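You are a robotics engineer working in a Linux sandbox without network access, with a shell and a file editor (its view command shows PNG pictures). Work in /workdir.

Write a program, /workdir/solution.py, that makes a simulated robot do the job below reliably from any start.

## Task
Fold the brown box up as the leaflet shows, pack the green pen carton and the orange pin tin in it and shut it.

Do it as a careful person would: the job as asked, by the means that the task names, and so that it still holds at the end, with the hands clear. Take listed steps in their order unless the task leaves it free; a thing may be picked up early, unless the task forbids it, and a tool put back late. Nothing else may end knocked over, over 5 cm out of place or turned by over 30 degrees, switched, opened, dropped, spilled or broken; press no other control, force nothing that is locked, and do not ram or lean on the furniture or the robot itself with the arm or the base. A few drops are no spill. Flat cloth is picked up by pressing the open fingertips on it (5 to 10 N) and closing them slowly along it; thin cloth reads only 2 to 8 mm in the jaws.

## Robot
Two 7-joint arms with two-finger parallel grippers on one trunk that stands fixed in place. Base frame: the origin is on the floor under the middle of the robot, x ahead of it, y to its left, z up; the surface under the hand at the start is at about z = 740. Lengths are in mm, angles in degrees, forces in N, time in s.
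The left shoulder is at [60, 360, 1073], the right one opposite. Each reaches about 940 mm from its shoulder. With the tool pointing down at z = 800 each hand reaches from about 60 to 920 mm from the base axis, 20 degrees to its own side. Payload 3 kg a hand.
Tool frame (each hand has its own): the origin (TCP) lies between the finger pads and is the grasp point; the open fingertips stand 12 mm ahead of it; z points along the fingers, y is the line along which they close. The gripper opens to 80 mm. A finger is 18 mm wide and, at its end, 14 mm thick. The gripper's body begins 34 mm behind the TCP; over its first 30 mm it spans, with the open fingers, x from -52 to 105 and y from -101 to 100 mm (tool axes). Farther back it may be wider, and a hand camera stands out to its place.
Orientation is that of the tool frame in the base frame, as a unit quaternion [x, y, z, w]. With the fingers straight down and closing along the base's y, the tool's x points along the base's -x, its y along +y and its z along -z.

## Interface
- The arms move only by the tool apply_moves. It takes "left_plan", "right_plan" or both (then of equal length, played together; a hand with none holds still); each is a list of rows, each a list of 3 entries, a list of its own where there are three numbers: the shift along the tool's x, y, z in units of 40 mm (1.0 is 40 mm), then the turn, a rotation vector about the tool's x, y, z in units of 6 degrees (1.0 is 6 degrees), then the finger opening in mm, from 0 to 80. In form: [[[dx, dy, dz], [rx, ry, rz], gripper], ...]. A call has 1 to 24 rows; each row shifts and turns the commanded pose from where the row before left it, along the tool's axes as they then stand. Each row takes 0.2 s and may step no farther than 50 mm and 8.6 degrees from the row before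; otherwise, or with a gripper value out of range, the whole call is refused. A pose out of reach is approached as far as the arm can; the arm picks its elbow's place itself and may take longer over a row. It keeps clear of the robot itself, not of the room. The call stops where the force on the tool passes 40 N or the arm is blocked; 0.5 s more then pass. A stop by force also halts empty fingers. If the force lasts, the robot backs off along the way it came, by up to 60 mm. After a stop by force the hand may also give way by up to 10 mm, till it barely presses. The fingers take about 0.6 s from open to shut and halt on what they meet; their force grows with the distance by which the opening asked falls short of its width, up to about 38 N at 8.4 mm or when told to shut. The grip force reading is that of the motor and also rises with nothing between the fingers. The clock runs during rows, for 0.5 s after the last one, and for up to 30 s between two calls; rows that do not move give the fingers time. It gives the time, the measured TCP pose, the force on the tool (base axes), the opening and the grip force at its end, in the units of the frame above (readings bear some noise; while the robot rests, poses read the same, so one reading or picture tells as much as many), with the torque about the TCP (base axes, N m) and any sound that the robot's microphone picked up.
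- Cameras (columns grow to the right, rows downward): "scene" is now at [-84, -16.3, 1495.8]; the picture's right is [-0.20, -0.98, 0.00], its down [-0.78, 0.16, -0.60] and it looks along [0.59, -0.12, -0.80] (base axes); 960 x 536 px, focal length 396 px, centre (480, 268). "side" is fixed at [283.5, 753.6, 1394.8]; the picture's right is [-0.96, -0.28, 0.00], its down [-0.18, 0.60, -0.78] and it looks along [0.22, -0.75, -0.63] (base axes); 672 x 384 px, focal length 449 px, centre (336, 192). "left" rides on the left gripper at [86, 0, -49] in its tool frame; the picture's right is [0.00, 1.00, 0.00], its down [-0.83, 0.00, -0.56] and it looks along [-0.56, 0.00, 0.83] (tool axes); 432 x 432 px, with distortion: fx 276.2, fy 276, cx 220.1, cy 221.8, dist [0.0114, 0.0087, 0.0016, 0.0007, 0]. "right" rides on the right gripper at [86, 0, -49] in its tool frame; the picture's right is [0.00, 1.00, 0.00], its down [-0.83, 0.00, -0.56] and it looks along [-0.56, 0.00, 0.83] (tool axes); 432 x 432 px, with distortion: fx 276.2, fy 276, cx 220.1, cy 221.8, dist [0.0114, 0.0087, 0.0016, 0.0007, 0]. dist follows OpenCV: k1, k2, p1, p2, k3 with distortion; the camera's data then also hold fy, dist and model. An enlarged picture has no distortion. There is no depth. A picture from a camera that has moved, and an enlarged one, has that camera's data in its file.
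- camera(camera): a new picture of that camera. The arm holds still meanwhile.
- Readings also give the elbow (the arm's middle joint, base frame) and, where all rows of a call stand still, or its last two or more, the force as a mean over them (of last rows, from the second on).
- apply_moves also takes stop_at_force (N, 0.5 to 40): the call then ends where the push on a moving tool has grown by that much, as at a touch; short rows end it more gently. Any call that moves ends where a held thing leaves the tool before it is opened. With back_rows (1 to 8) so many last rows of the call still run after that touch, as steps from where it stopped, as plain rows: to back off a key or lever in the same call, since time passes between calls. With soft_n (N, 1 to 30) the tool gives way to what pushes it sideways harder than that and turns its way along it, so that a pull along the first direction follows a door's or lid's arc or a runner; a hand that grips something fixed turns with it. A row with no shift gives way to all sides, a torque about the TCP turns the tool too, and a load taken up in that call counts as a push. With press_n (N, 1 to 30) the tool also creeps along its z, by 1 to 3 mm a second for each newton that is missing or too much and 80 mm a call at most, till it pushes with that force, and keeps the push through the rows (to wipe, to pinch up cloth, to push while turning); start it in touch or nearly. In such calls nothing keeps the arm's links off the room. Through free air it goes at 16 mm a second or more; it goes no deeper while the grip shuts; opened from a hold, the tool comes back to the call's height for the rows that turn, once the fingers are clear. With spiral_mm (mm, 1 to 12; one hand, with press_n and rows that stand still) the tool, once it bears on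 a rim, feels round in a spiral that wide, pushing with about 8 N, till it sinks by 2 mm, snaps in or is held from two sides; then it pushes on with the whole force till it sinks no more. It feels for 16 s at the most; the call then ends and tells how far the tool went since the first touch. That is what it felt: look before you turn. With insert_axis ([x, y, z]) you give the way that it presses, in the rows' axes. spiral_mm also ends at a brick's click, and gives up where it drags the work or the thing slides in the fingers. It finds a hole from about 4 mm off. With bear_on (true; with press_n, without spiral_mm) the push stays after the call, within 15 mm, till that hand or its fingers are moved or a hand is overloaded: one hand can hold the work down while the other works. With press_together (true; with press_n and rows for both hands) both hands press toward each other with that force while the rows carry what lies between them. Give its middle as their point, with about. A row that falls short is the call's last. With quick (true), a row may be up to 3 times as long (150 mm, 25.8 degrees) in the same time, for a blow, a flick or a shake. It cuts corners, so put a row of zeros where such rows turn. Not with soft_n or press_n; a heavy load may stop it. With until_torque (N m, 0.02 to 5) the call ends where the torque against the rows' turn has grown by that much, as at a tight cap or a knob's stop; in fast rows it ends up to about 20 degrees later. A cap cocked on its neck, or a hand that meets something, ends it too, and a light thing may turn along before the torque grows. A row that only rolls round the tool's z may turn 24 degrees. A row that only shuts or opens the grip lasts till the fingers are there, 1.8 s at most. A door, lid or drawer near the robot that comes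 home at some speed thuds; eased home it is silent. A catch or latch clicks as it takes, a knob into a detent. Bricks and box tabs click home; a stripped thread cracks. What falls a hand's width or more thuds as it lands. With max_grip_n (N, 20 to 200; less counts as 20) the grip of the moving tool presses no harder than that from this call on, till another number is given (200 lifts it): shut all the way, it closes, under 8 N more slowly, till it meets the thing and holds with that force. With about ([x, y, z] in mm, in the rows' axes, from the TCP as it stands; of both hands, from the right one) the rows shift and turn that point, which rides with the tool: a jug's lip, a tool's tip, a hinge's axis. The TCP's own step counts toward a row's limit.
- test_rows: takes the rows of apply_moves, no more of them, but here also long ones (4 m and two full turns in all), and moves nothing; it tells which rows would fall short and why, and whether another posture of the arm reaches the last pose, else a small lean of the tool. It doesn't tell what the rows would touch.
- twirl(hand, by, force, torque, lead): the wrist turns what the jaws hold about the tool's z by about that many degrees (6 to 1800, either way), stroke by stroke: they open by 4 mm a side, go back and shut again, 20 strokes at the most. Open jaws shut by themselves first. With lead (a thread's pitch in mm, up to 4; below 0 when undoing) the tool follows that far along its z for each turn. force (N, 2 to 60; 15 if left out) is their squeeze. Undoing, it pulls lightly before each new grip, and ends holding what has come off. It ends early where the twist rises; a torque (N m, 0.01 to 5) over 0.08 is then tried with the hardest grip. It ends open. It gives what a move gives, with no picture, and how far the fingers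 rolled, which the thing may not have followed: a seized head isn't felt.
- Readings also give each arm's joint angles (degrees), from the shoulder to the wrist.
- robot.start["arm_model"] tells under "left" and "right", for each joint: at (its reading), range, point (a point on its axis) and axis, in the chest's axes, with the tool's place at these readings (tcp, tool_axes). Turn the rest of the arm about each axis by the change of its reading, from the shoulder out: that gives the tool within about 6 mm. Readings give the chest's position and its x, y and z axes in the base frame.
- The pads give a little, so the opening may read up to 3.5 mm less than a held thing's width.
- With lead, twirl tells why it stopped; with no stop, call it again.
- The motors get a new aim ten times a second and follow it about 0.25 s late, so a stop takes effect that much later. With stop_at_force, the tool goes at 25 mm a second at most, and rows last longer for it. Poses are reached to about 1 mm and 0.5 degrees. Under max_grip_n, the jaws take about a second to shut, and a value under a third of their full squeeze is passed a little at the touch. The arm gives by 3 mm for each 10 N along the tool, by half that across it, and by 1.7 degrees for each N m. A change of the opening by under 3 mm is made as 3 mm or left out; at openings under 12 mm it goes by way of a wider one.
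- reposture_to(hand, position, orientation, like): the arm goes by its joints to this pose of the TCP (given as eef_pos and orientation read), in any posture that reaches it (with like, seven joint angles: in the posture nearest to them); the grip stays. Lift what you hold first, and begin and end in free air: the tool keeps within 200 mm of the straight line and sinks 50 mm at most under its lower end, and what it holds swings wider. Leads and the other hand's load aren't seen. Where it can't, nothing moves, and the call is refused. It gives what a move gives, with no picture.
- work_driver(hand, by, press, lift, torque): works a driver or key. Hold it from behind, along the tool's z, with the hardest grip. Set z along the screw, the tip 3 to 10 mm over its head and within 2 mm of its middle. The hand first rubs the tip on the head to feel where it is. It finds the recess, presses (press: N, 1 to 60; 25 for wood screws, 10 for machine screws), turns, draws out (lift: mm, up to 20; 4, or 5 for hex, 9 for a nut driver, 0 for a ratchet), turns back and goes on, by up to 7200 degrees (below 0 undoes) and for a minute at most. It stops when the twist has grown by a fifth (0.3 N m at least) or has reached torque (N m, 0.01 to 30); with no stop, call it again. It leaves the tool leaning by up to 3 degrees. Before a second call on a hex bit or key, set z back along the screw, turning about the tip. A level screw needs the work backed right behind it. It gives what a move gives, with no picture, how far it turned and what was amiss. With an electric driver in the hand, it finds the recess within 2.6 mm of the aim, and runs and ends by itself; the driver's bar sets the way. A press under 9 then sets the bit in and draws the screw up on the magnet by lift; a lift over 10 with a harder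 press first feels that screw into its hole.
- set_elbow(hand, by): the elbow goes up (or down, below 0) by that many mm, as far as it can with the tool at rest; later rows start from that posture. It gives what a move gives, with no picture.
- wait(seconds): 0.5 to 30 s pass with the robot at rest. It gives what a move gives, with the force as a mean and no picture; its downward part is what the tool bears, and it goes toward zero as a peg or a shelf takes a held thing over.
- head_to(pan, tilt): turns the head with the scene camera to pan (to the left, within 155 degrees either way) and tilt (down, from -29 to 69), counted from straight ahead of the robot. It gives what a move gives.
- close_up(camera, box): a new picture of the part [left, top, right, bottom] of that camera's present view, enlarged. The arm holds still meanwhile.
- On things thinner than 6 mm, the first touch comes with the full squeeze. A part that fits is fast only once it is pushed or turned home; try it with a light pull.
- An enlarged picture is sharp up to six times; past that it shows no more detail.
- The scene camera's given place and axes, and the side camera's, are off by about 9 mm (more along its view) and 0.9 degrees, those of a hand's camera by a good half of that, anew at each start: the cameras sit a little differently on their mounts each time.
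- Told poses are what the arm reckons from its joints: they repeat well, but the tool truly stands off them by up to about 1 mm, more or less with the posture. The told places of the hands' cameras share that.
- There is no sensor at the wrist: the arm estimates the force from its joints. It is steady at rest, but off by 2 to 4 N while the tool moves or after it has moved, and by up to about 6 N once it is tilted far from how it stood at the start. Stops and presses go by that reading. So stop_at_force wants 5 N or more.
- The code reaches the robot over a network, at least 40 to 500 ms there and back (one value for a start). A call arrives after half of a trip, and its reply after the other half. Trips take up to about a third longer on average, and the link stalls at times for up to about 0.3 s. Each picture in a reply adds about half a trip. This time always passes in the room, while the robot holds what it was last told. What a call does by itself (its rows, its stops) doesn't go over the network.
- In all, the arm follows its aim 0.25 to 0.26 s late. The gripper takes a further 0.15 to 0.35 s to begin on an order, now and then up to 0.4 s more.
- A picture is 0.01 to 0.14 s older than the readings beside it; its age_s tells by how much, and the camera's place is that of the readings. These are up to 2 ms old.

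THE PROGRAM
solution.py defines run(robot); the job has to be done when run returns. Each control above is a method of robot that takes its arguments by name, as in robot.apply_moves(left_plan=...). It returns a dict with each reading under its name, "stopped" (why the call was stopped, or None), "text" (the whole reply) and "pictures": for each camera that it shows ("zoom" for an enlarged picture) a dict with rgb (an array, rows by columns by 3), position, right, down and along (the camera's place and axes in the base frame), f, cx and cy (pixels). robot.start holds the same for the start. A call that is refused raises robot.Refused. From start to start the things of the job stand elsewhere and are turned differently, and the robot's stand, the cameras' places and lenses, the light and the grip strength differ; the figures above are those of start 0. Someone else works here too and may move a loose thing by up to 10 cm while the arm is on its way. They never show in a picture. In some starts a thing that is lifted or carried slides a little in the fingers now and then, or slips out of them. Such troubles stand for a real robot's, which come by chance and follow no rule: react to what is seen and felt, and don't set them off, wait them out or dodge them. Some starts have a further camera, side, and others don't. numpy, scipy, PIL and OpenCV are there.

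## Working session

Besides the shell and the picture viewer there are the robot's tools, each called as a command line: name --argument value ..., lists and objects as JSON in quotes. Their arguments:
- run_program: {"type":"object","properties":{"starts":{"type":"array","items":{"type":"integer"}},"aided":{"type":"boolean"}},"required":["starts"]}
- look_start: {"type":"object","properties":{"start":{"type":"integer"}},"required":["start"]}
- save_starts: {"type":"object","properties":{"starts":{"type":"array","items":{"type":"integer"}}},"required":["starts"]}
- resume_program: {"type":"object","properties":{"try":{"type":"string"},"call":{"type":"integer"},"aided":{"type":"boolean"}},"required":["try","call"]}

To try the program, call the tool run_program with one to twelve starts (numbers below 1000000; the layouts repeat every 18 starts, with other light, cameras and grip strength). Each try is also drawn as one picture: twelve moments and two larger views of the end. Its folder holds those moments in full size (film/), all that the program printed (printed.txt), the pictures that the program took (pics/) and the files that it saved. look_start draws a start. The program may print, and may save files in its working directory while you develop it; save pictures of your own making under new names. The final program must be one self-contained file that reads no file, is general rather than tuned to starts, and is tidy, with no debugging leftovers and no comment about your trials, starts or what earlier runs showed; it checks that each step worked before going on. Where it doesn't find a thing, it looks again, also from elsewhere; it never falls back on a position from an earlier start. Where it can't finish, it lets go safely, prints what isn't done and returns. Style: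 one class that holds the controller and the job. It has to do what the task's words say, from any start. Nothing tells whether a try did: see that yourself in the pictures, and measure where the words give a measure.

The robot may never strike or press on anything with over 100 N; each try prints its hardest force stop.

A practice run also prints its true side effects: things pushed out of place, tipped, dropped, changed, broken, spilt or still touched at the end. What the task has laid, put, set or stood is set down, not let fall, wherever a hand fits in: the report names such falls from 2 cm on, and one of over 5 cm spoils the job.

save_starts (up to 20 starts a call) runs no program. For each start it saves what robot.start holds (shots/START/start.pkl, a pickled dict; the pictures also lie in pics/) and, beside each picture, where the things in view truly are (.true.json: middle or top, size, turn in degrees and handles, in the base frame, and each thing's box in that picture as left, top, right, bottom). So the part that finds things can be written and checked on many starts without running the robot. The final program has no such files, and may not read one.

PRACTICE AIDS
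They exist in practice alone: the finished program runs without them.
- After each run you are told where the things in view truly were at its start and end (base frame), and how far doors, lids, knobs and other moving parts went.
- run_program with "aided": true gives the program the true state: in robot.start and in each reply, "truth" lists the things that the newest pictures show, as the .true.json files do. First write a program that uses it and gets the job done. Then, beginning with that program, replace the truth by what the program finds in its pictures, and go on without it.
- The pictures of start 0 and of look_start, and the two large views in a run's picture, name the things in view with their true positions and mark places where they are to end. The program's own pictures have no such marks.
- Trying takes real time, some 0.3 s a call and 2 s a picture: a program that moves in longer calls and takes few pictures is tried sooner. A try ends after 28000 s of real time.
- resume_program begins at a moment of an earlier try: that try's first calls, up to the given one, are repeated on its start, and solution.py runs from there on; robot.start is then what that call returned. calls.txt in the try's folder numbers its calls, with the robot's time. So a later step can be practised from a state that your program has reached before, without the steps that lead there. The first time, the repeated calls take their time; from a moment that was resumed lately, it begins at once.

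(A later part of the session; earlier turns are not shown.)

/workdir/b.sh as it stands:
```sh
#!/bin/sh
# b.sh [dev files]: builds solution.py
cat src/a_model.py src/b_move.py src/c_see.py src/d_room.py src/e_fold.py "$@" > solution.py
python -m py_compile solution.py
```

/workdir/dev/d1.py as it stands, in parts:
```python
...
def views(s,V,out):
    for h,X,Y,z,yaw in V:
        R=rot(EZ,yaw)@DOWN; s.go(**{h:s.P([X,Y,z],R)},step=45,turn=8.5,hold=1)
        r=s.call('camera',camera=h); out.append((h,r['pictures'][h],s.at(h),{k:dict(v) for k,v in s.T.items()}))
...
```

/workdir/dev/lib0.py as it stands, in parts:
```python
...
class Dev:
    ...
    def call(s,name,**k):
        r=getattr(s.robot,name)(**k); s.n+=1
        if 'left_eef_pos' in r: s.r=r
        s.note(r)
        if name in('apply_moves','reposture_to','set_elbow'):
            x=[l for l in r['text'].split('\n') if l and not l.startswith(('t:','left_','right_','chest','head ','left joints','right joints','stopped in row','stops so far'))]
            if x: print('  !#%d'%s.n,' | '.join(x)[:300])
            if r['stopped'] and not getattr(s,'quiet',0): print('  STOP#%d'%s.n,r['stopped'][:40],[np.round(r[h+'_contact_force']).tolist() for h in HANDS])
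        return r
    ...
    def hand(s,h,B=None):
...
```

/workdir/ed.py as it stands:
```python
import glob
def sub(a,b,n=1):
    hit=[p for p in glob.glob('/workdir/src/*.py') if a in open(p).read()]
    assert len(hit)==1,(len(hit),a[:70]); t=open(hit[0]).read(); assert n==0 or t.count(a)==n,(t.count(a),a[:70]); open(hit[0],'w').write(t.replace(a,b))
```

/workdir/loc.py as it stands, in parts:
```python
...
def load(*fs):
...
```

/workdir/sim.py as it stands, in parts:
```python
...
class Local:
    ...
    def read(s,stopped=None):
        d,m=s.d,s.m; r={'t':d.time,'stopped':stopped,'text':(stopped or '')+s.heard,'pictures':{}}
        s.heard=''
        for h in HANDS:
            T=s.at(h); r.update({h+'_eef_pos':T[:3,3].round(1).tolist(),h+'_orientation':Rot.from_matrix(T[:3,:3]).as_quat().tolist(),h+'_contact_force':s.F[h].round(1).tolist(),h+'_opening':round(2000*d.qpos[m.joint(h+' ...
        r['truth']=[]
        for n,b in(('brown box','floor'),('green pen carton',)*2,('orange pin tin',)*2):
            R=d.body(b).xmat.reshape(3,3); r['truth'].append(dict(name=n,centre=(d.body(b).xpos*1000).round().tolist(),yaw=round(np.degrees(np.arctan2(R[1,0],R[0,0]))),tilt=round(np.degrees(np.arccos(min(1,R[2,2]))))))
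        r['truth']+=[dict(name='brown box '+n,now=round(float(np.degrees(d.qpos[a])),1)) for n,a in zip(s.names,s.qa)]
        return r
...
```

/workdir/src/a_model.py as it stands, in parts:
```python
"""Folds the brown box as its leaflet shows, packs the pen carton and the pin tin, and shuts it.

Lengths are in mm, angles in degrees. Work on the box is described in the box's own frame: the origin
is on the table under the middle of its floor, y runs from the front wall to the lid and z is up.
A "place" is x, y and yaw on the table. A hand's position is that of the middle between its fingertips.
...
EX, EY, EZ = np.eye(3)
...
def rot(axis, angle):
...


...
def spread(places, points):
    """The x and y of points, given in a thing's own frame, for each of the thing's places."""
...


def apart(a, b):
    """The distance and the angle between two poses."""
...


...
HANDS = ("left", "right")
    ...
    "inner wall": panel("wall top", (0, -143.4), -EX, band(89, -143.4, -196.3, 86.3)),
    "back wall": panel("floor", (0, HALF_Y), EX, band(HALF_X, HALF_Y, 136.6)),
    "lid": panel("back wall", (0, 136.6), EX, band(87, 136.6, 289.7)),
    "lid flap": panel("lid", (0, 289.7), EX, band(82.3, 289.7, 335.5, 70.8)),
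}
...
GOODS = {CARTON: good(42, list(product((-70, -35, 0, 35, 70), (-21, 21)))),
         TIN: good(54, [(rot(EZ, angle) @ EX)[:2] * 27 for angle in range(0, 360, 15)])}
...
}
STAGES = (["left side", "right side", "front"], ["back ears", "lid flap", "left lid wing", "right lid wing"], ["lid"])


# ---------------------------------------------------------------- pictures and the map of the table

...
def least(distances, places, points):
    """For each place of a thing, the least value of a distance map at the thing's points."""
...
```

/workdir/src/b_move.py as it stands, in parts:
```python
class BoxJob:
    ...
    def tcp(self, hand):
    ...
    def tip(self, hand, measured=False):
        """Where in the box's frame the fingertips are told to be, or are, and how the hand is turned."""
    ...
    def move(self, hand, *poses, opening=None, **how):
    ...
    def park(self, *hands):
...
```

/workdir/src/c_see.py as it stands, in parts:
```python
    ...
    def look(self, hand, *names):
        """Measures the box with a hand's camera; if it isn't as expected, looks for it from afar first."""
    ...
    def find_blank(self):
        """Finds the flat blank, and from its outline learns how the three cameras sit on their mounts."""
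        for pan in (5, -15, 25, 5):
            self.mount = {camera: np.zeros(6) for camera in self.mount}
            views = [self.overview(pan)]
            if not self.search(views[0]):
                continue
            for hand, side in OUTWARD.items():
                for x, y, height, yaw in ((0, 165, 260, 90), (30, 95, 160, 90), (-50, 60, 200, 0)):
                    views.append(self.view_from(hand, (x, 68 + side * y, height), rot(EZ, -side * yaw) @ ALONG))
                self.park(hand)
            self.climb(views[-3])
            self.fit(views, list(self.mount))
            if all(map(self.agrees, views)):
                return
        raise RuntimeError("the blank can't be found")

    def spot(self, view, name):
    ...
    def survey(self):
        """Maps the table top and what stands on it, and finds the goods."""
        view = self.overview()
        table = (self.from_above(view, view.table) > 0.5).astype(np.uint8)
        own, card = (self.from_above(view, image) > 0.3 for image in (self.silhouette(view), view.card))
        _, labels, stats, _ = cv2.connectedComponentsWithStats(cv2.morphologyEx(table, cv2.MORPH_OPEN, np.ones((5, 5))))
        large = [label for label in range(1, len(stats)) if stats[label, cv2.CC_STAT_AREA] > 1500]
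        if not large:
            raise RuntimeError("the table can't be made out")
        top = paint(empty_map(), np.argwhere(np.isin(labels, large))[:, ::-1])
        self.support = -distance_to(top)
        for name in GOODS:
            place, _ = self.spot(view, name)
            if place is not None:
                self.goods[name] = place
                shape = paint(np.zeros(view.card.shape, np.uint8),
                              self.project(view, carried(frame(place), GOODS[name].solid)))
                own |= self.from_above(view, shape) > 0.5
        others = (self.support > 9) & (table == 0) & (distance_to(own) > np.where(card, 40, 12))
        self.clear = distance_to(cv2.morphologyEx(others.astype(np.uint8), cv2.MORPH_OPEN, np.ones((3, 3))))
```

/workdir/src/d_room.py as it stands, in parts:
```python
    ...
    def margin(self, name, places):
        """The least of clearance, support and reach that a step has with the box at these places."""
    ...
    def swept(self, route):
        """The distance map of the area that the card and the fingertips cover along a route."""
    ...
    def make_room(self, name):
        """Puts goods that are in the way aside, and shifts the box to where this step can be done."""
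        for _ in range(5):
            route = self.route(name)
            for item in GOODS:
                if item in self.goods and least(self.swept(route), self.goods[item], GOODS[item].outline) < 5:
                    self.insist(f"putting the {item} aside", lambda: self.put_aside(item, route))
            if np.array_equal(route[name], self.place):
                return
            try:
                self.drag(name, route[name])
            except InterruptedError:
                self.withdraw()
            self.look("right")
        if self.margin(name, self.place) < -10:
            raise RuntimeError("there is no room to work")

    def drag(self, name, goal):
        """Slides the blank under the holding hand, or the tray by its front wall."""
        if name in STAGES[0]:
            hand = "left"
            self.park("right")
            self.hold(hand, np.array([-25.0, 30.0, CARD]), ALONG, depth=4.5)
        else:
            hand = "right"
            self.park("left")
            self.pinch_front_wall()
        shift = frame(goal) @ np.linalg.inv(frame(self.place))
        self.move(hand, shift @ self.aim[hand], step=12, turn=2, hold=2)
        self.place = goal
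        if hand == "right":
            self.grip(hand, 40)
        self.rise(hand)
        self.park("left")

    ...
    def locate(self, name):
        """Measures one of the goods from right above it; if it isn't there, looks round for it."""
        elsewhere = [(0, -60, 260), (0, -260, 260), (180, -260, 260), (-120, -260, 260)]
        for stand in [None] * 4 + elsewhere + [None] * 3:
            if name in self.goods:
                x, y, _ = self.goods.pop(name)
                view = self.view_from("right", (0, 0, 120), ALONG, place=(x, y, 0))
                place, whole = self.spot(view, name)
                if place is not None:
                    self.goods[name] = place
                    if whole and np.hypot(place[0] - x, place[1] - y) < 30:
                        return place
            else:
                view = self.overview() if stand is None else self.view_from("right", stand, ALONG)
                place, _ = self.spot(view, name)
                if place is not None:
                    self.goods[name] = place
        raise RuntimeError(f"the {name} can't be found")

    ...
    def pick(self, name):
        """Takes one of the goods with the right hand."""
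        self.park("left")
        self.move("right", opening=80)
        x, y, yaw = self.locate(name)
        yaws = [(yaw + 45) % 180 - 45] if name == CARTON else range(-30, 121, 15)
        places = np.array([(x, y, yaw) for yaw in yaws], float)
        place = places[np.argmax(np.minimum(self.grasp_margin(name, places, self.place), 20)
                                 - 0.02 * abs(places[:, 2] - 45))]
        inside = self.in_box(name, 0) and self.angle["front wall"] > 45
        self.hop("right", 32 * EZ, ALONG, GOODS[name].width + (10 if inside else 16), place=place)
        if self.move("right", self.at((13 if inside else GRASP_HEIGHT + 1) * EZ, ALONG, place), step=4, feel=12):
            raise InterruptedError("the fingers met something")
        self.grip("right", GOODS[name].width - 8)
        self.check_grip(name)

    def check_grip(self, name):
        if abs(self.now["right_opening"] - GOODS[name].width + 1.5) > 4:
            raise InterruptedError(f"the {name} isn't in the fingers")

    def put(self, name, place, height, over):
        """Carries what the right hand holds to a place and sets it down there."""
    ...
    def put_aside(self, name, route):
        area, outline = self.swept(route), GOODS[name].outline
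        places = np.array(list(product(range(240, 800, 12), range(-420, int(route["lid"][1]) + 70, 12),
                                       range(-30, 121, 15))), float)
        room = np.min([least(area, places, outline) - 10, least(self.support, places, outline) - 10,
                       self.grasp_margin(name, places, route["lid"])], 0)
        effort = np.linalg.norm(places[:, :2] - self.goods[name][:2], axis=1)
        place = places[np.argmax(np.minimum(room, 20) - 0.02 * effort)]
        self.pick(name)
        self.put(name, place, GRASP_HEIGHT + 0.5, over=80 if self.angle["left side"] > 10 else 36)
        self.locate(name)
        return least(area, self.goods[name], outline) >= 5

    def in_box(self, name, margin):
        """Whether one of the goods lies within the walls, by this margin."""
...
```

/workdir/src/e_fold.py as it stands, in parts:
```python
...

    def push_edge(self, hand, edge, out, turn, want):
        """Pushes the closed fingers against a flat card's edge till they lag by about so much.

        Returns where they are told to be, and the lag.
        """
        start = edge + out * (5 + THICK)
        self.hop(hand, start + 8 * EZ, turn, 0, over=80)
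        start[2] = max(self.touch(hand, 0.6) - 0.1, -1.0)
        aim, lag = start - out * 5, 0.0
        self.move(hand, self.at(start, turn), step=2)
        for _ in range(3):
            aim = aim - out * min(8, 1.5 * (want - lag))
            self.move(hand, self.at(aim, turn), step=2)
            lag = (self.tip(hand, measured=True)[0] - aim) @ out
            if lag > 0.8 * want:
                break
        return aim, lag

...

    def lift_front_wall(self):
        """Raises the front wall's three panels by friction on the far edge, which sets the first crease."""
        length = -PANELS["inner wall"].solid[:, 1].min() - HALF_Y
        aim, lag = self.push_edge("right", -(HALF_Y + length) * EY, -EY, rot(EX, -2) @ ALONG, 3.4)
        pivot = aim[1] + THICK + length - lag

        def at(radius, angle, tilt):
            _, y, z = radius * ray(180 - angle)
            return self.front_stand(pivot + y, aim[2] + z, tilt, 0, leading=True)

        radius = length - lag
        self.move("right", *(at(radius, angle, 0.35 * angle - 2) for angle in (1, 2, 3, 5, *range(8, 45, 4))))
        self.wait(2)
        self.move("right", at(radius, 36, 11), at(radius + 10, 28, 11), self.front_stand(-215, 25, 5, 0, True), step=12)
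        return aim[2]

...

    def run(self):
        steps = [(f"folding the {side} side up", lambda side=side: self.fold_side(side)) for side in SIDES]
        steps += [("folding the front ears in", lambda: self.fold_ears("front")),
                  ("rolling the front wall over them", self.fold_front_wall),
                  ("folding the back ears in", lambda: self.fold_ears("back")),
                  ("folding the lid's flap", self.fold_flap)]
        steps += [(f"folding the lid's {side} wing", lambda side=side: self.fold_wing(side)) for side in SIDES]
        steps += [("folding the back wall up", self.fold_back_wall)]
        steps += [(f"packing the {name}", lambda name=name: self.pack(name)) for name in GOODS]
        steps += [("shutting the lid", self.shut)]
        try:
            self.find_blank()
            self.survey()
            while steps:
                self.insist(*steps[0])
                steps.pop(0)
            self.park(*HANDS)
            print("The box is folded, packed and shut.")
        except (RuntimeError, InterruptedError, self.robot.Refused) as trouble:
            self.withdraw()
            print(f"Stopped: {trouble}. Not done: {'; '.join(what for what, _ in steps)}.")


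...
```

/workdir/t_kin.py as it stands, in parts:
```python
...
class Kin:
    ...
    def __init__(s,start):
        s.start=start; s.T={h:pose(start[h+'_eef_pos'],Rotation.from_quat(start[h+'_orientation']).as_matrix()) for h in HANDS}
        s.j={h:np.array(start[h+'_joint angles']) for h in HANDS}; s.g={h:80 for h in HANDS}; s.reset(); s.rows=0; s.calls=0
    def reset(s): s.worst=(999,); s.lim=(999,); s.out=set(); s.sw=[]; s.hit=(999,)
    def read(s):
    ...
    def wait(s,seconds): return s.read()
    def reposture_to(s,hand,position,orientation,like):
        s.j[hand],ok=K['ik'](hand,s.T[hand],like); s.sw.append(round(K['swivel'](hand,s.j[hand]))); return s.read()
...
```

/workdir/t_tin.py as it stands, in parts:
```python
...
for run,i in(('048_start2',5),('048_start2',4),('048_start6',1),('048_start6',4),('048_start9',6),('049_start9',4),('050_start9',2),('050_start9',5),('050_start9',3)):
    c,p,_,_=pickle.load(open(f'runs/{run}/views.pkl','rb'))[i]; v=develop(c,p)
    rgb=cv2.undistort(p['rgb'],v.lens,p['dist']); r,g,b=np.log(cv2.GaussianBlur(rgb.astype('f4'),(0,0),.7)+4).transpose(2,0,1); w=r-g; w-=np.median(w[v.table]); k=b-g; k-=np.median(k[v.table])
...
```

```bash
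cd /workdir && python - <<'E'
from ed import sub
sub('''        self.look("right")
        if name in self.goods and self.in_box(name, 5):
            self.locate(name)
            if self.in_box(name, 5):
                return True
        self.pick(name)
        self.put(name, [*spread(self.place, [(0, y)])[0], self.place[2] + yaw], 13, over=80)
        self.locate(name)
        return self.in_box(name, 5)
''','''        self.look("right")
        self.locate(name)
        if not self.in_box(name, 5):
            self.pick(name)
            self.put(name, [*spread(self.place, [(0, y)])[0], self.place[2] + yaw], 13, over=80)
            self.locate(name)
        if self.in_box(name, 5):
            del self.goods[name]
        return name not in self.goods
''')
sub('''        self.park("left")
        self.move("right", opening=80)
        x, y, yaw = self.locate(name)
''','''        x, y, yaw = self.goods[name]
''')
sub('''        """Takes one of the goods with the right hand."""
''','''        """Takes one of the goods, just located, with the right hand."""
''')
sub('''        elsewhere = [(0, -60, 260), (0, -260, 260), (180, -260, 260), (-120, -260, 260)]
''','''        elsewhere = [(0, -60, 260), (0, -260, 260), (180, -260, 260), (-120, -260, 260)]
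        self.park("left")
        self.opening["right"] = 80
''')
sub('''        area, outline = self.swept(route), GOODS[name].outline
''','''        area, outline = self.swept(route), GOODS[name].outline
        if least(area, self.locate(name), outline) >= 5:
            return True
''')
sub('''    def run(self):
        steps = [(f"folding''','''    def steps(self):
        steps = [("finding the blank", self.find_blank), ("surveying the table", self.survey)]
        steps += [(f"folding''')
sub('''        steps += [("shutting the lid", self.shut)]
        try:
            self.find_blank()
            self.survey()
            while steps:''','''        return steps + [("shutting the lid", self.shut)]

    def run(self):
        steps = self.steps()
        try:
            while steps:''')
sub('''        for pan in (5, -15, 25, 5):
            self.mount''','''        for pan in (5, -15, 25):
            self.mount''')
sub('''            if all(map(self.agrees, views)):
                return
        raise RuntimeError("the blank can't be found")
''','''            if all(map(self.agrees, views)):
                return True
        return False
''')
sub('''        if not large:
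            raise RuntimeError("the table can't be made out")
''','''        if not large:
            return False
''')
sub('''cv2.MORPH_OPEN, np.ones((3, 3))))
''','''cv2.MORPH_OPEN, np.ones((3, 3))))
        return True
''')
E
cat > dev/log.py <<'E'


import pickle, time, traceback, os
np.set_printoptions(precision=1, suppress=True, linewidth=220)
RESUME = None
LAST = None
exec(open('/workdir/dev/conf.py').read())
def truth_pose(tr):
    b=tr['brown box']; pts=[((0,0),b['centre'][:2])]
    for n,p in {'back wall':(0,81.5),'front wall':(0,-81.5),'left side':(-91.5,0),'right side':(91.5,0),'lid':(0,136.6),'lid flap':(0,289.7)}.items():
        if n in tr and tr[n]['pivot'][2]<743 and abs(tr.get('back wall',{'now':0})['now'] if 'lid' in n else 0)<2: pts.append((p,tr[n]['pivot'][:2]))
    if len(pts)<3: return np.r_[b['centre'][:2],b['yaw']]
    A=np.array([p for p,_ in pts],float);B=np.array([p for _,p in pts],float);a=A-A.mean(0);c=B-B.mean(0)
    t=np.arctan2((a[:,0]*c[:,1]-a[:,1]*c[:,0]).sum(),(a*c).sum());R=rot(EZ,np.degrees(t))[:2,:2]
    return np.r_[B.mean(0)-R@A.mean(0),np.degrees(t)]
def short(n): return ''.join(w[0] for w in n.split()).upper()
class Logged(BoxJob):
    def __init__(s,robot):
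        super().__init__(robot); s.n=0; s.T={}; s.fresh={}; s.depth=0; s.f=open('log.txt','w',buffering=1); s.views=[]; s.first=0; s.npic=0
        if RESUME:
            d=pickle.load(open(RESUME,'rb')); s.__dict__.update(d)
    def log(s,*a): print('%4d %6.1f'%(s.n,s.now.get('t',0)),'  '*s.depth+' '.join(map(str,a)),file=s.f)
    def call(s,control,**k):
        s.n+=1
        try: r=super().call(control,**k)
        except s.robot.Refused as e:
            s.n-=1; s.log('REFUSED',control,str(e)[:200]); raise
        if r.get('truth'):
            s.fresh={t['name'].replace('brown box ',''):t for t in r['truth']}; s.T.update(s.fresh)
        x=[l for l in r['text'].split('\n') if l and not l.startswith(('t:','left_','right_','chest','head ','left joints','right joints','stopped in row','stops so far'))]
        if control!='camera' and x: s.log('!',' | '.join(x)[:260])
        if r.get('stopped'): s.log('STOP',r['stopped'][:80],[np.round(r[h+'_contact_force']).tolist() for h in HANDS])
        if control=='reposture_to': s.log('posture',k['hand'],np.round(r[k['hand']+'_joint angles']))
        if control=='camera': s.views.append((s.n,k['camera'],r['pictures'][k['camera']],s.fresh,s.place.copy(),dict(s.angle)))
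        return r
    def play(s,paths,**k):
        r=super().play(paths,**k)
        for h in paths:
            d,a=apart(s.aim[h],s.tcp(h)); F=np.array(s.now[h+'_contact_force'])
            if d>3.5 or a>2.5 or np.linalg.norm(F)>8 or VERBOSE:
                s.log('.',h[0],'cmd',s.tip(h)[0],'off',s.tip(h,True)[0]-s.tip(h)[0],'a%.1f'%a,'F',np.round(rot(EZ,-s.place[2])@F),'o',s.now[h+'_opening'],*(['j',np.round(s.now[h+'_joint angles'])] if d>3.5 and np.linalg.norm(F)<6 else []))
        return r
    def state(s):
        o='est %s '%s.place+' '.join('%s=%.0f'%(short(n),a) for n,a in s.angle.items() if abs(a)>.5)
        if 'brown box' in s.fresh:
            o+=' | err %s '%(s.place-truth_pose(s.fresh))+' '.join('%s=%.0f'%(short(n),t['now']) for n,t in s.fresh.items() if n in s.angle and (abs(t['now']-s.angle[n])>3))
        return o
    def match(s,view,names=()):
        r=super().match(view,names); s.log('match',view.camera,r,s.state()); return r
    def spot(s,view,name):
        p,w=super().spot(view,name); t=s.fresh.get(name)
        s.log('spot',view.camera,name[-3:],p,w,*(['true',t['centre'],t['yaw']] if t else [])); return p,w
    def route(s,first):
        r=super().route(first); last=None; o=[]
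        for n,p in r.items():
            if p is not last: o.append(str(np.round(p)))
            o.append('%s%.0f'%(short(n),s.margin(n,p))); last=p
        s.log('route',*o); return r
    def steps(s):
        out=[]
        for i,(w,f) in enumerate(super().steps()):
            def g(i=i,w=w,f=f):
                d={k:v for k,v in s.__dict__.items() if k not in('robot','now','f','views')}; d['first']=i; d['depth']=0
                if not os.path.exists(f'state{i}.pkl'): pickle.dump(d,open(f'state{i}.pkl','wb'))
                s.log(f'==== {i} {w}'); r=f(); s.log('=>',r,s.state()); return r
            out.append((w,g))
        return out[s.first:LAST]
def wrap(name):
    old=getattr(BoxJob,name)
    def new(s,*a,**k):
        s.log('>',name,*[x for x in a if isinstance(x,(str,int,float)) or (isinstance(x,(np.ndarray,list,tuple)) and np.ndim(x)==1)]); s.depth+=1
        try: r=old(s,*a,**k)
        except InterruptedError as e: s.log('interrupted:',str(e)[:70]); raise
        finally: s.depth-=1
        if r is not None and name in('push_edge','touch','lift_front_wall'): s.log('  =',r)
        return r
    setattr(Logged,name,new)
for _n in 'withdraw hold push_edge lift fold fold_ear drag pick put put_aside lift_front_wall roll_front_wall seat_front_wall pinch_front_wall search'.split(): wrap(_n)
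def run(robot):
    j=Logged(robot)
    try: j.run()
    except Exception: print(traceback.format_exc()[-1500:])
    j.log('mount',j.mount)
    if SAVE: pickle.dump(j.views,open('views.pkl','wb'))
    print('calls',j.n,'t',j.now.get('t'))
E
cat > dev/conf.py <<'E'
VERBOSE=0; SAVE=1
E
./b.sh dev/log.py && df -h /workdir | tail -1 && du -sh runs
```

```text
/dev/vda        252G  1.8G   80G   3% /
321M	runs
```

run_program --starts '[9]' --aided true

```text
start 9: the program ran to its end; ended at 15 s after 7 calls; force stops 0; side effects: none; picture: runs/051_start9/film.png
truly, at the start (base frame, mm): brown box middle [372.0, 118.0, 741.0], turned 0.0 degrees; green pen carton middle [333.0, -199.0, 749.0], turned -70.0 degrees; brown box inside top [372.0, 120.0, 743.0], turned 0.0 degrees; orange pin tin middle [494.0, -201.0, 749.0], turned 127.0 degrees; brown box right back ear middle [491.0, 226.0, 741.0], turned to 0.0 degrees (shut 90.0, open 0.0); brown box right lid wing middle [480.0, 335.0, 741.0], turned to 0.0 degrees (shut 90.0, open 0.0); brown box right side middle [491.0, 119.0, 741.0], turned to 0.0 degrees (shut 90.0, open 0.0); brown box back wall middle [372.0, 228.0, 741.0], turned to -0.0 degrees (shut 90.0, open 0.0); brown box lid middle [371.0, 332.0, 741.0], turned to 0.0 degrees (shut 90.0, open 0.0); brown box inner wall middle [372.0, -52.0, 741.0], turned to -0.0 degrees (shut 90.0, open 0.0); brown box right front ear middle [491.0, 11.0, 741.0], turned to -0.0 degrees (shut 90.0, open 0.0); brown box wall top middle [372.0, -22.0, 741.0], turned to -0.0 degrees (shut 90.0, open 0.0); brown box front wall middle [372.0, 9.0, 741.0], turned to -0.0 degrees (shut 90.0, open 0.0); brown box lid flap middle [371.0,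 431.0, 741.0], turned to 0.0 degrees (shut 90.0, open 0.0); box leaflet middle [820.0, 38.0, 873.0], turned -81.0 degrees; brown box left back ear middle [253.0, 226.0, 741.0], turned to 0.0 degrees (shut 90.0, open 0.0)
truly, at the end (base frame, mm): brown box middle [372.0, 118.0, 741.0], turned 0.0 degrees; green pen carton middle [333.0, -199.0, 749.0], turned -70.0 degrees; brown box inside top [372.0, 120.0, 743.0], turned 0.0 degrees; orange pin tin middle [494.0, -201.0, 749.0], turned 127.0 degrees; brown box lid flap middle [371.0, 431.0, 741.0], turned to 0.0 degrees (shut 90.0, open 0.0); brown box lid middle [371.0, 332.0, 741.0], turned to 0.0 degrees (shut 90.0, open 0.0); brown box left lid wing middle [263.0, 335.0, 741.0], turned to 0.0 degrees (shut 90.0, open 0.0); brown box right lid wing middle [480.0, 335.0, 741.0], turned to 0.0 degrees (shut 90.0, open 0.0); brown box back wall middle [372.0, 228.0, 741.0], turned to -0.0 degrees (shut 90.0, open 0.0); brown box left back ear middle [253.0, 226.0, 741.0], turned to 0.0 degrees (shut 90.0, open 0.0); brown box right back ear middle [491.0, 226.0, 741.0], turned to 0.0 degrees (shut 90.0, open 0.0); brown box left side middle [253.0, 118.0, 741.0], turned to 0.0 degrees (shut 90.0, open 0.0); brown box right side middle [491.0, 119.0, 741.0], turned to 0.0 degrees (shut 90.0, open 0.0); thumb nut middle [530.0, 650.0, 747.0], turned 90.0 degrees; die spring middle [610.0, 650.0, 752.0], turned 90.0 degrees
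truly, parts that move: brown box right back ear turns from 90 (shut) to 0 (open) degrees: 0 at the start, 0 to 0 on the way, 0 at the end; brown box right lid wing turns from 90 (shut) to 0 (open) degrees: 0 at the start, 0 to 0 on the way, 0 at the end; brown box right side turns from 90 (shut) to 0 (open) degrees: 0 at the start, 0 to 0 on the way, 0 at the end; brown box back wall turns from 90 (shut) to 0 (open) degrees: -0 at the start, -0 to -0 on the way, -0 at the end; brown box lid turns from 90 (shut) to 0 (open) degrees: 0 at the start, 0 to 0 on the way, 0 at the end; brown box inner wall turns from 90 (shut) to 0 (open) degrees: -0 at the start, -0 to -0 on the way, -0 at the end; brown box right front ear turns from 90 (shut) to 0 (open) degrees: -0 at the start, -0 to -0 on the way, -0 at the end; brown box wall top turns from 90 (shut) to 0 (open) degrees: -0 at the start, -0 to -0 on the way, -0 at the end
Traceback (most recent call last):
  File "solution.py", line 1245, in run
    try: j.run()
         ~~~~~^^
  File "solution.py", line 1154, in run
    self.insist(*steps[0])
    ~~~~~~~~~~~^^^^^^^^^^^
  File "solution.py", line 824, in insist
    if step():
       ~~~~^^
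  File "solution.py", line 1229, in g
    s.log(f'==== {i} {w}'); r=f(); s.log('=>',r,s.state()); return r
                              ~^^
  File "solution.py", line 587, in find_blank
    views.append(self.view_from(hand, (x, 68 + side * y, height), rot(EZ, -side * yaw) @ ALONG))
                 ~~~~~~~~~~~~~~^^^^^^^^^^^^^^^^^^^^^^^^^^^^^^^^^^^^^^^^^^^^^^^^^^^^^^^^^^^^^^^^
  File "solution.py", line 561, in view_from
    self.hop(hand, np.array(position, float), turn, over=position[2], place=place)
    ~~~~~~~~^^^^^^^^^^^^^^^^^^^^^^^^^^^^^^^^^^^^^^^^^^^^^^^^^^^^^^^^^^^^^^^^^^^^^^
  File "solution.py", line 358, in hop
    self.rise(hand, over)
    ~~~~~~~~~^^^^^^^^^^^^
  File "solution.py", line 348, in rise
    if apart(self.aim[hand], self.tcp(hand))[0] > 2.5:
                             ~~~~~~~~^^^^^^
  File "solution.py", line 296, in tcp
    return pose(self.now[f"{hand}_eef_pos"], Rotation.from_quat(self.now[f"{hand}_orientation"]).as_matrix())
                ~~~~~~~~^^^^^^^^^^^^^^^^^^^
KeyError: 'left_eef_pos'

calls 7 t None
```

```bash
cd /workdir && python - <<'E'
from ed import sub
sub('''        self.now = getattr(self.robot, control)(**arguments)
        self.clicks += self.now["text"].count("click")
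        return self.now
''','''        reply = getattr(self.robot, control)(**arguments)
        self.now = {**self.now, **reply}
        self.clicks += reply["text"].count("click")
        return reply
''')
E
./b.sh dev/log.py; cat runs/051_start9/log.txt
```

```text
   0    0.0 ==== 0 finding the blank
   3    0.0 > search
   3    0.0   match scene True est [365.  150.1   0.3]  | err [-7.2 31.8  0.1] 
   5   13.3 posture left [-136.   59.  132.  162.  -42.   71.  -60.]
   7    0.0 mount {'scene': array([0., 0., 0., 0., 0., 0.]), 'left': array([0., 0., 0., 0., 0., 0.]), 'right': array([0., 0., 0., 0., 0., 0.])}
```

run_program --starts '[9]' --aided true

```text
start 9: the program ran to its end; ended at 574 s after 288 calls; force stops 9, the hardest at 46 N; side effects: none; picture: runs/052_start9/film.png
truly, at the start (base frame, mm): brown box middle [372.0, 118.0, 741.0], turned 0.0 degrees; green pen carton middle [333.0, -199.0, 749.0], turned -70.0 degrees; brown box inside top [372.0, 120.0, 743.0], turned 0.0 degrees; orange pin tin middle [494.0, -201.0, 749.0], turned 127.0 degrees; brown box right back ear middle [491.0, 226.0, 741.0], turned to 0.0 degrees (shut 90.0, open 0.0); brown box right lid wing middle [480.0, 335.0, 741.0], turned to 0.0 degrees (shut 90.0, open 0.0); brown box right side middle [491.0, 119.0, 741.0], turned to 0.0 degrees (shut 90.0, open 0.0); brown box back wall middle [372.0, 228.0, 741.0], turned to -0.0 degrees (shut 90.0, open 0.0); brown box lid middle [371.0, 332.0, 741.0], turned to 0.0 degrees (shut 90.0, open 0.0); brown box inner wall middle [372.0, -52.0, 741.0], turned to -0.0 degrees (shut 90.0, open 0.0); brown box right front ear middle [491.0, 11.0, 741.0], turned to -0.0 degrees (shut 90.0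, open 0.0); brown box wall top middle [372.0, -22.0, 741.0], turned to -0.0 degrees (shut 90.0, open 0.0); brown box front wall middle [372.0, 9.0, 741.0], turned to -0.0 degrees (shut 90.0, open 0.0); brown box lid flap middle [371.0, 431.0, 741.0], turned to 0.0 degrees (shut 90.0, open 0.0); box leaflet middle [820.0, 38.0, 873.0], turned -81.0 degrees; brown box left back ear middle [253.0, 226.0, 741.0], turned to 0.0 degrees (shut 90.0, open 0.0)
truly, at the end (base frame, mm): brown box middle [376.0, 123.0, 741.0], turned 0.0 degrees; green pen carton middle [625.0, -194.0, 749.0], turned -150.0 degrees; brown box inside top [376.0, 125.0, 743.0], turned 0.0 degrees; orange pin tin middle [611.0, -97.0, 749.0], turned 82.0 degrees; brown box lid flap middle [375.0, 436.0, 742.0], turned to 0.1 degrees (shut 90.0, open 0.0); thumb nut middle [530.0, 650.0, 747.0], turned 90.0 degrees; brown box lid middle [375.0, 336.0, 741.0], turned to -0.0 degrees (shut 90.0, open 0.0); brown box right lid wing middle [483.0, 340.0, 742.0], turned to 0.2 degrees (shut 90.0, open 0.0); die spring middle [610.0, 650.0, 752.0], turned 90.0 degrees; brown box left lid wing middle [267.0, 339.0, 742.0], turned to 0.2 degrees (shut 90.0, open 0.0); brown box right back ear middle [478.0, 231.0, 766.0], turned to -0.6 degrees (shut 90.0, open 0.0); brown box back wall middle [375.0, 232.0, 741.0], turned to 0.0 degrees (shut 90.0, open 0.0); brown box left back ear middle [272.0, 230.0, 766.0], turned to -0.6 degrees (shut 90.0, open 0.0); press bar middle [710.0, 650.0, 760.0], turned -94.0 degrees
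truly, parts that move: brown box right back ear turns from 90 (shut) to 0 (open) degrees: 0 at the start, -12.1 to 0.1 on the way, -0.6 at the end; brown box right lid wing turns from 90 (shut) to 0 (open) degrees: 0 at the start, 0 to 0.2 on the way, 0.2 at the end; brown box right side turns from 90 (shut) to 0 (open) degrees: 0 at the start, 0 to 140.6 on the way, 65.6 at the end; brown box back wall turns from 90 (shut) to 0 (open) degrees: -0 at the start, -0 to 0.8 on the way, 0 at the end; brown box lid turns from 90 (shut) to 0 (open) degrees: 0 at the start, 0 to 0 on the way, -0 at the end; brown box inner wall turns from 90 (shut) to 0 (open) degrees: -0 at the start, -5.6 to 14.2 on the way, 1.3 at the end; brown box right front ear turns from 90 (shut) to 0 (open) degrees: -0 at the start, -12.2 to 172 on the way, 105.7 at the end; brown box wall top turns from 90 (shut) to 0 (open) degrees: -0 at the start, -0 to 155.7 on the way, 93.2 at the end
Stopped: the box can't be made out. Not done: rolling the front wall over them; folding the back ears in; folding the lid's flap; folding the lid's left wing; folding the lid's right wing; folding the back wall up; packing the green pen carton; packing the orange pin tin; shutting the lid.
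calls 288 t 573.9
```

```bash
cd /workdir; cut -c1-210 runs/052_start9/log.txt
```

```text
   0    0.0 ==== 0 finding the blank
   3    3.8 > search
   3    3.8   match scene True est [365.  150.    0.3]  | err [-7.2 31.7  0.1] 
   5   13.3 posture left [-136.   58.  132.  162.  -42.   71.  -60.]
  15   31.9 posture right [-35.  36.  96. 127. -40.  64.  -8.]
  23   44.7 . r cmd [  31.5 -690.2  307.7] off [-4.2 -0.7 -1.8] a0.5 F [-0. -1.  0.] o 80.0 j [-127.   78.  119.  143.  -59.   97.  -23.]
  23   44.7 => True est [372.2 118.7   0.3]  | err [-0.   0.4  0.1] 
  23   44.7 ==== 1 surveying the table
  25   46.3 spot scene ton [ 332.5 -197.5  109.4] True true [333.0, -199.0, 749.0] -70.0
  25   46.3 spot scene tin [ 493.1 -199.1  153.2] True true [494.0, -201.0, 749.0] 127.0
  25   46.3 => True est [372.2 118.7   0.3]  | err [-0.   0.4  0.1] 
  25   46.3 ==== 2 folding the left side up
  25   46.3 route [372. 119.   0.] LS84 RS13 F40 [ 430. -110.    0.] BE86 LF86 LLW31 RLW36 L85
  25   46.3 > put_aside green pen carton
  27   51.1   posture right [-100.   48.  124.  165.  -47.   57.   65.]
  29   52.7   spot right ton [ 334.  -198.1  110. ] True true [333.0, -199.0, 749.0] -70.0
  29   52.7   > pick green pen carton
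  32   61.5   > put green pen carton [ 624. -192.   30.] 7.5
  40   74.3   spot right ton [ 625.5 -192.9   30.2] True true [625.0, -194.0, 749.0] -150.0
  40   74.3 > put_aside orange pin tin
  42   76.5   spot right tin [ 495.6 -199.7  130.6] True true [494.0, -201.0, 749.0] 127.0
  42   76.5   > pick orange pin tin
  45   83.0   > put orange pin tin [612. -96. -15.] 7.5
  53   94.0   spot right tin [612.2 -95.6  34.9] True true [611.0, -97.0, 749.0] 82.0
  54   97.5 > hold left [52. 95.  3.] 80
  56  101.0   posture left [-93.  38. 112. 153. -45.  53.  55.]
  58  104.9   . l cmd [52.  95.   0.7] off [-0.9  0.5  2.3] a0.0 F [-2.  1. 12.] o 80.0
  59  106.4   . l cmd [52.  95.  -3.5] off [-0.9  0.5  6.4] a0.1 F [-4.  3. 25.] o 80.0
  61  107.8 match right True est [371.9 119.    0.2]  | err [0.1 0.7 0.2] 
  61  107.8 > lift right left side
  61  107.8   > push_edge right [-146.7   20.     0. ] [-1.  0.  0.] 5.3
  65  116.2     . r cmd [-153.3   20.    -1. ] off [-12.3  -0.9  -0.1] a0.7 F [-21.  -3.   3.] o 0.0
  65  116.2     = (array([-153.2,   20. ,   -1. ]), np.float64(12.306688798126174))
  70  125.6 match right True est [372.1 118.8   0.2]  | err [0.3 0.6 0.1] 
  70  125.6 > lift right left side
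  70  125.6   > push_edge right [-146.7   20.     0. ] [-1.  0.  0.] 5.3
  74  134.6     . r cmd [-153.2   20.    -1. ] off [-12.3  -0.7   0.1] a0.7 F [-24.  -3.   3.] o 0.0
  74  134.6     = (array([-153.2,   20. ,   -1. ]), np.float64(12.30197110422742))
  79  145.6 match right True est [372.1 118.7   0.2]  | err [0.3 0.5 0.1] 
  79  145.6 > lift right left side
  79  145.6   > push_edge right [-146.7   20.     0. ] [-1.  0.  0.] 5.3
  83  155.1     . r cmd [-153.3   20.    -1. ] off [-12.6  -1.2  -0.2] a0.9 F [-21.  -4.   6.] o 0.0
  83  155.1     = (array([-153.2,   20. ,   -1. ]), np.float64(12.555548581176737))
  88  164.6 match right True est [372.3 118.6   0.2]  | err [0.5 0.5 0.3] 
  88  164.6 > lift right left side
  88  164.6   > push_edge right [-146.7   20.     0. ] [-1.  0.  0.] 5.3
  92  172.9     . r cmd [-153.2   20.    -1. ] off [-12.7   0.5   0.4] a0.9 F [-25.  -1.   2.] o 0.0
  92  172.9     = (array([-153.2,   20. ,   -1. ]), np.float64(12.666925840077766))
  97  182.2 match right True est [372.2 118.7   0.2]  | err [0.  0.6 0.2] 
  97  182.2 => False est [372.2 118.7   0.2]  | err [0.  0.6 0.2] 
  97  182.2 ==== 2 folding the left side up
  97  182.2 route [372. 119.   0.] LS83 RS13 F40 [ 430. -110.    0.] BE86 LF86 LLW31 RLW36 L85
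  98  184.8 > hold left [52. 95.  3.] 80
 101  189.8   . l cmd [52.  95.   0.7] off [-0.2  0.8  2.4] a0.3 F [-1.  1. 10.] o 80.0
 102  191.4   . l cmd [52.  95.  -3.4] off [-0.1  0.8  6.3] a0.3 F [-2.  2. 24.] o 80.0
 104  192.7 match right True est [372.2 118.5   0.2]  | err [0.4 0.4 0.2] 
 104  192.7 > lift right left side
 104  192.7   > push_edge right [-146.7   20.     0. ] [-1.  0.  0.] 5.3
 108  200.9     . r cmd [-153.2   20.    -1. ] off [-12.5   0.4  -0.4] a0.8 F [-24.  -1.   3.] o 0.0
 108  200.9     = (array([-153.2,   20. ,   -1. ]), np.float64(12.541643287315111))
 113  210.5 match right True est [372.5 118.4   0.2]  | err [0.7 0.3 0.2] 
 113  210.5 > lift right left side
 113  210.5   > push_edge right [-146.7   20.     0. ] [-1.  0.  0.] 5.3
 117  220.2     . r cmd [-153.2   20.    -1. ] off [-12.9  -0.1  -0.2] a1.0 F [-23.  -5.   5.] o 0.0
 117  220.2     = (array([-153.2,   20. ,   -1. ]), np.float64(12.92170607843056))
 122  229.7 match right True est [372.4 118.5   0.2]  | err [0.2 0.8 0.1] 
 122  229.7 > lift right left side
 122  229.7   > push_edge right [-146.7   20.     0. ] [-1.  0.  0.] 5.3
 126  238.0     . r cmd [-153.3   20.    -1. ] off [-12.8   0.    0.7] a1.0 F [-25.  -7.   3.] o 0.0
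 126  238.0     = (array([-153.2,   20. ,   -1. ]), np.float64(12.790914108741248))
 127  241.5   . r cmd [-143.1   20.    28.8] off [-6.  -0.6 -0.3] a0.7 F [-13.  -5.   2.] o 0.0
 131  247.5 match right True est [375.8 118.4   0.6] LS=6 | err [0.1 0.7 0.2] 
 131  247.5 > lift right left side
 131  247.5   > push_edge right [-146.7   20.     0. ] [-1.  0.  0.] 5.3
 135  255.8     . r cmd [-153.2   20.    -0.5] off [-5.   0.9  0.4] a0.3 F [-7. -0.  5.] o 0.0
 135  255.8     = (array([-153.2,   20. ,   -0.5]), np.float64(5.000504324100973))
 140  265.1 match right True est [376.2 118.1   0.8] LS=14 | err [-0.1  0.7  0.1] LS=19
 140  265.1 => False est [376.2 118.1   0.8] LS=14 | err [-0.1  0.7  0.1] LS=19
 140  265.1 ==== 2 folding the left side up
 140  265.1 route [376. 118.   1.] LS88 RS17 F43 [ 430. -110.    0.] BE86 LF86 LLW31 RLW36 L85
 141  268.1 > hold left [52. 95.  3.] 80
 144  273.1   . l cmd [52.  95.   0.7] off [-0.7  0.9  2.5] a0.2 F [-2.  5. 12.] o 80.0
 145  274.7   . l cmd [52.  95.  -3.3] off [-0.6  0.9  6.3] a0.1 F [-3.  5. 24.] o 80.0
 147  276.0 match right True est [375.7 117.8   0.8] LS=14 | err [-0.1  0.6  0. ] LS=19
 147  276.0 > fold right left side 148
 149  284.5   . r cmd [-70.2 -55.   25.7] off [-1.8  1.   3.1] a0.5 F [-4. -1. 10.] o 0.0
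 154  296.5 match right True est [377.  117.3   1. ] LS=83 | err [0.2 0.8 0.2] 
 154  296.5 => True est [377.  117.3   1. ] LS=83 | err [0.2 0.8 0.2] 
 154  296.5 ==== 3 folding the right side up
 154  296.5 route [377. 117.   1.] RS17 F43 [ 430. -110.    0.] BE86 LF86 LLW31 RLW36 L85
 155  299.6 > hold left [-52.  95.   3.] 80
 159  308.6   . l cmd [-52.   95.   -3.6] off [-0.   0.5  6.4] a0.2 F [-3.  5. 23.] o 80.0
 161  310.0 match right True est [376.6 117.3   1.1] LS=83 | err [0.  0.8 0.1] 
 161  310.0 > lift right right side
 161  310.0   > push_edge right [146.7  20.    0. ] [1. 0. 0.] 5.3
 163  315.1     . r cmd [166.2  20.   -1.7] off [-0.8  0.8  2.1] a0.3 F [-2. -2. 10.] o 0.0
 165  318.4     . r cmd [153.2  20.    0.3] off [ 5.1 -0.7 -0. ] a0.5 F [12. -1.  3.] o 0.0
 165  318.4     = (array([153.2,  20. ,   0.3]), np.float64(5.106586813194582))
 166  322.0   . r cmd [141.3  20.   35. ] off [ 4.5 -2.   0.6] a0.2 F [12. -2.  3.] o 0.0
 170  327.8 match right True est [375.5 116.3   0.4] LS=83 RS=14 | err [0.7 0.8 0.1] 
 170  327.8 > fold right right side 148
 172  336.3   . r cmd [ 70.2 -55.   25.7] off [2.2 0.7 3.5] a0.2 F [ 4. -1.  9.] o 0.0
 177  348.3 match right True est [374.8 116.1   0.3] LS=83 RS=83 | err [0.1 0.9 0.2] 
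 177  348.3 => True est [374.8 116.1   0.3] LS=83 RS=83 | err [0.1 0.9 0.2] 
 177  348.3 ==== 4 folding the front ears in
 177  348.3 route [375. 116.   0.] F43 [ 430. -110.    0.] BE86 LF86 LLW31 RLW36 L85
 178  351.1 > hold left [  0. 148.   3.] 80
 181  356.4   . l cmd [  0.  148.    0.7] off [-0.3  0.4  2.4] a0.2 F [ 0.  1. 11.] o 80.0
 182  357.9   . l cmd [  0.  148.   -3.4] off [-0.3  0.4  6.3] a0.3 F [-2.  1. 23.] o 80.0
 184  359.3 match right True est [374.6 115.9   0.4] LS=83 RS=83 | err [-0.1  0.5  0.2] 
 184  359.3 > fold_ear right left front
 197  384.9   match right True est [376.1 116.    0.5] LS=84 LFE=96 RS=83 | err [0.5 0.6 0.2] 
 197  384.9 > fold_ear right right front
 210  410.2   match right True est [373.3 115.6  -0.4] LS=84 LFE=96 RS=84 RFE=99 | err [0.6 0.9 0.1] 
 210  410.2 => True est [373.3 115.6  -0.4] LS=84 LFE=96 RS=84 RFE=99 | err [0.6 0.9 0.1] 
 210  410.2 ==== 5 rolling the front wall over them
 210  410.2 route [373. 116.  -0.] F44 [ 430. -110.    0.] BE86 LF86 LLW31 RLW36 L85
 211  412.9 > hold left [  0. 148.   3.] 80
 214  418.1   . l cmd [  0.  148.    0.7] off [-0.   0.4  2.2] a0.2 F [-2.  2. 11.] o 80.0
 215  419.7   . l cmd [  0.  148.   -3.6] off [-0.   0.4  6.3] a0.2 F [-4.  2. 24.] o 80.0
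 217  421.0 match right True est [373.1 115.9  -0.3] LS=84 LFE=96 RS=84 RFE=99 | err [0.  0.8 0.1] 
 217  421.0 > lift_front_wall
 217  421.0   > push_edge right [  -0.  -196.3   -0. ] [-0. -1. -0.] 3.4
 219  427.4     . r cmd [   0.  -215.8   -1.7] off [0.2 0.9 2.1] a0.4 F [-2. -4. 12.] o 0.0
 221  430.7     . r cmd [   0.  -205.7    0.3] off [-0.2 -4.4  0.1] a0.3 F [  2. -14.   8.] o 0.0
 221  430.7     = (array([   0. , -205.7,    0.3]), np.float64(4.40797480217455))
 224  439.3   = 0.3055337549051874
 224  439.3 > roll_front_wall 0.3055337549051874
 231  452.6   . r cmd [  0.  -76.6  51.1] off [-0.5 -2.2  0.2] a0.4 F [-0. -7.  8.] o 42.8
 233  456.6   . r cmd [  0.  -63.8  32.9] off [-0.4  2.6  1.7] a0.7 F [1. 2. 8.] o 42.0
 234  458.4   . r cmd [  0.  -66.5  26.3] off [-0.2  6.5  9.6] a1.9 F [-2.  6. 24.] o 36.2
 234  458.4 > seat_front_wall
 235  460.6   . r cmd [  0.  -70.5  25. ] off [-0.1 11.3 11.1] a1.8 F [-3. 15. 25.] o 32.0
 236  461.9   STOP stopped in row 3 (right hand): the force on the tool passed its limit at 40 N (t [[-1.0, 1.0, 4.0], [0.0, 0.0, 3.0]]
 237  464.9   STOP stopped in row 12 (right hand): the force on the tool passed its limit at 40 N ( [[1.0, -0.0, 1.0], [1.0, -2.0, 3.0]]
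 238  467.3   . r cmd [ -0. -78.  25.] off [1.7 4.4 9.5] a1.3 F [ 3.  1. 21.] o 16.0
 239  468.6   . r cmd [  0. -78.  25.] off [1.6 4.3 9.5] a1.3 F [ 3.  1. 21.] o 15.8
 240  470.7   STOP stopped in row 7 (right hand): the force on the tool passed its limit at 42 N (t [[0.0, -0.0, -0.0], [-0.0, -1.0, 2.0]]
 241  473.0   STOP stopped in row 8 (right hand): the force on the tool passed its limit at 43 N (t [[1.0, 0.0, -0.0], [-1.0, 1.0, 2.0]]
 242  476.4   STOP stopped in row 13 (right hand): the force on the tool passed its limit at 43 N ( [[1.0, 1.0, -1.0], [-1.0, 2.0, 3.0]]
 243  478.6   STOP stopped in row 8 (right hand): the force on the tool passed its limit at 46 N (t [[-2.0, 1.0, 5.0], [0.0, 2.0, 2.0]]
 244  482.1   STOP stopped in row 14 (right hand): the force on the tool passed its limit at 42 N ( [[0.0, 0.0, -0.0], [1.0, 1.0, 3.0]]
 245  484.4   STOP stopped in row 8 (right hand): the force on the tool passed its limit at 46 N (t [[1.0, 0.0, 1.0], [-2.0, -1.0, 4.0]]
 246  486.5   STOP stopped in row 7 (right hand): the force on the tool passed its limit at 43 N (t [[1.0, 0.0, -0.0], [-1.0, -0.0, 4.0]]
 246  486.5   interrupted: stopped in row 7 (right hand): the force on the tool passed its limit 
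 246  486.5 > withdraw
 254  503.6 ==== 5 rolling the front wall over them
 254  503.6 route [373. 116.  -0.] F43 [ 430. -110.    0.] BE86 LF86 LLW31 RLW36 L85
 254  503.6 > hold left [  0. 148.   3.] 80
 256  510.8   posture left [-112.   46.  123.  163.  -47.   56.   51.]
 258  515.1   . l cmd [  0.  148.    0.7] off [-0.3 -0.1  2.3] a0.3 F [-0. -0.  8.] o 80.0
 259  516.6   . l cmd [  0.  148.   -3.5] off [-0.3 -0.2  6.3] a0.2 F [-2.  2. 23.] o 80.0
 261  523.7 posture right [-35.  36.  89. 133. -45.  56.  -7.]
 263  524.9 match right False est [375.3 113.3   0.3] FW=89 WT=15 IW=3 LS=84 LFE=96 RS=83 RFE=99 | err [-0.3 -9.4  0.2] WT=93 LS=66 RS=66 FW=61
 267  533.0 match scene False est [372.2 108.7   0.3] FW=77 WT=30 IW=66 LS=83 LFE=96 RS=84 RFE=99 | err [ -3.4 -13.8   0.2] 
 267  533.0 > search
 267  533.0   match scene False est [372.1 111.9   0. ] FW=74 WT=29 IW=66 LS=83 LFE=96 RS=84 RFE=99 | err [ -3.5 -10.6  -0.1] 
 269  539.9 posture right [-37.  35.  90. 134. -45.  55.  -8.]
 271  541.0 match right False est [378.7 114.2   0.6] FW=70 IW=50 LS=84 LFE=96 RS=84 RFE=99 | err [ 3.1 -8.6  0.5] IW=1 WT=93 FW=61 LFE=106 RFE=106 LS=66 RS=66
 274  546.7 match scene True est [372.3 121.   -0.1] FW=62 WT=26 IW=75 LS=83 LFE=96 RS=83 RFE=99 | err [-3.3 -1.6 -0.2] 
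 276  552.1 posture right [-34.  36.  88. 133. -45.  56.  -7.]
 278  553.2 match right False est [387.4 122.    0.5] FW=63 WT=135 IW=60 LS=83 LFE=96 RS=83 RFE=99 | err [11.8 -0.7  0.4] IW=1 WT=93 LFE=106 RFE=106 LS=66 RS=66
 281  559.2 match scene True est [372.5 125.   -0.2] FW=63 IW=102 LS=83 LFE=96 RS=83 RFE=99 | err [-3.1  2.4 -0.4] 
 283  564.8 posture right [-33.  36.  87. 132. -45.  56.  -7.]
 285  565.9 match right False est [386.8 121.7   0.5] FW=63 WT=133 IW=63 LS=83 LFE=96 RS=82 RFE=99 | err [11.2 -1.   0.4] IW=1 WT=93 LFE=106 RFE=106 LS=66 RS=66
 285  565.9 > withdraw
 288  573.9 mount {'scene': array([6.1, 0.4, 9.1, 0.2, 1.2, 0. ]), 'left': array([ 2.2,  8.4,  0.5,  0.1,  0.1, -0.4]), 'right': array([ -1.4,   3.1, -14.1,   0.2,   0.8,  -0.3])}
```

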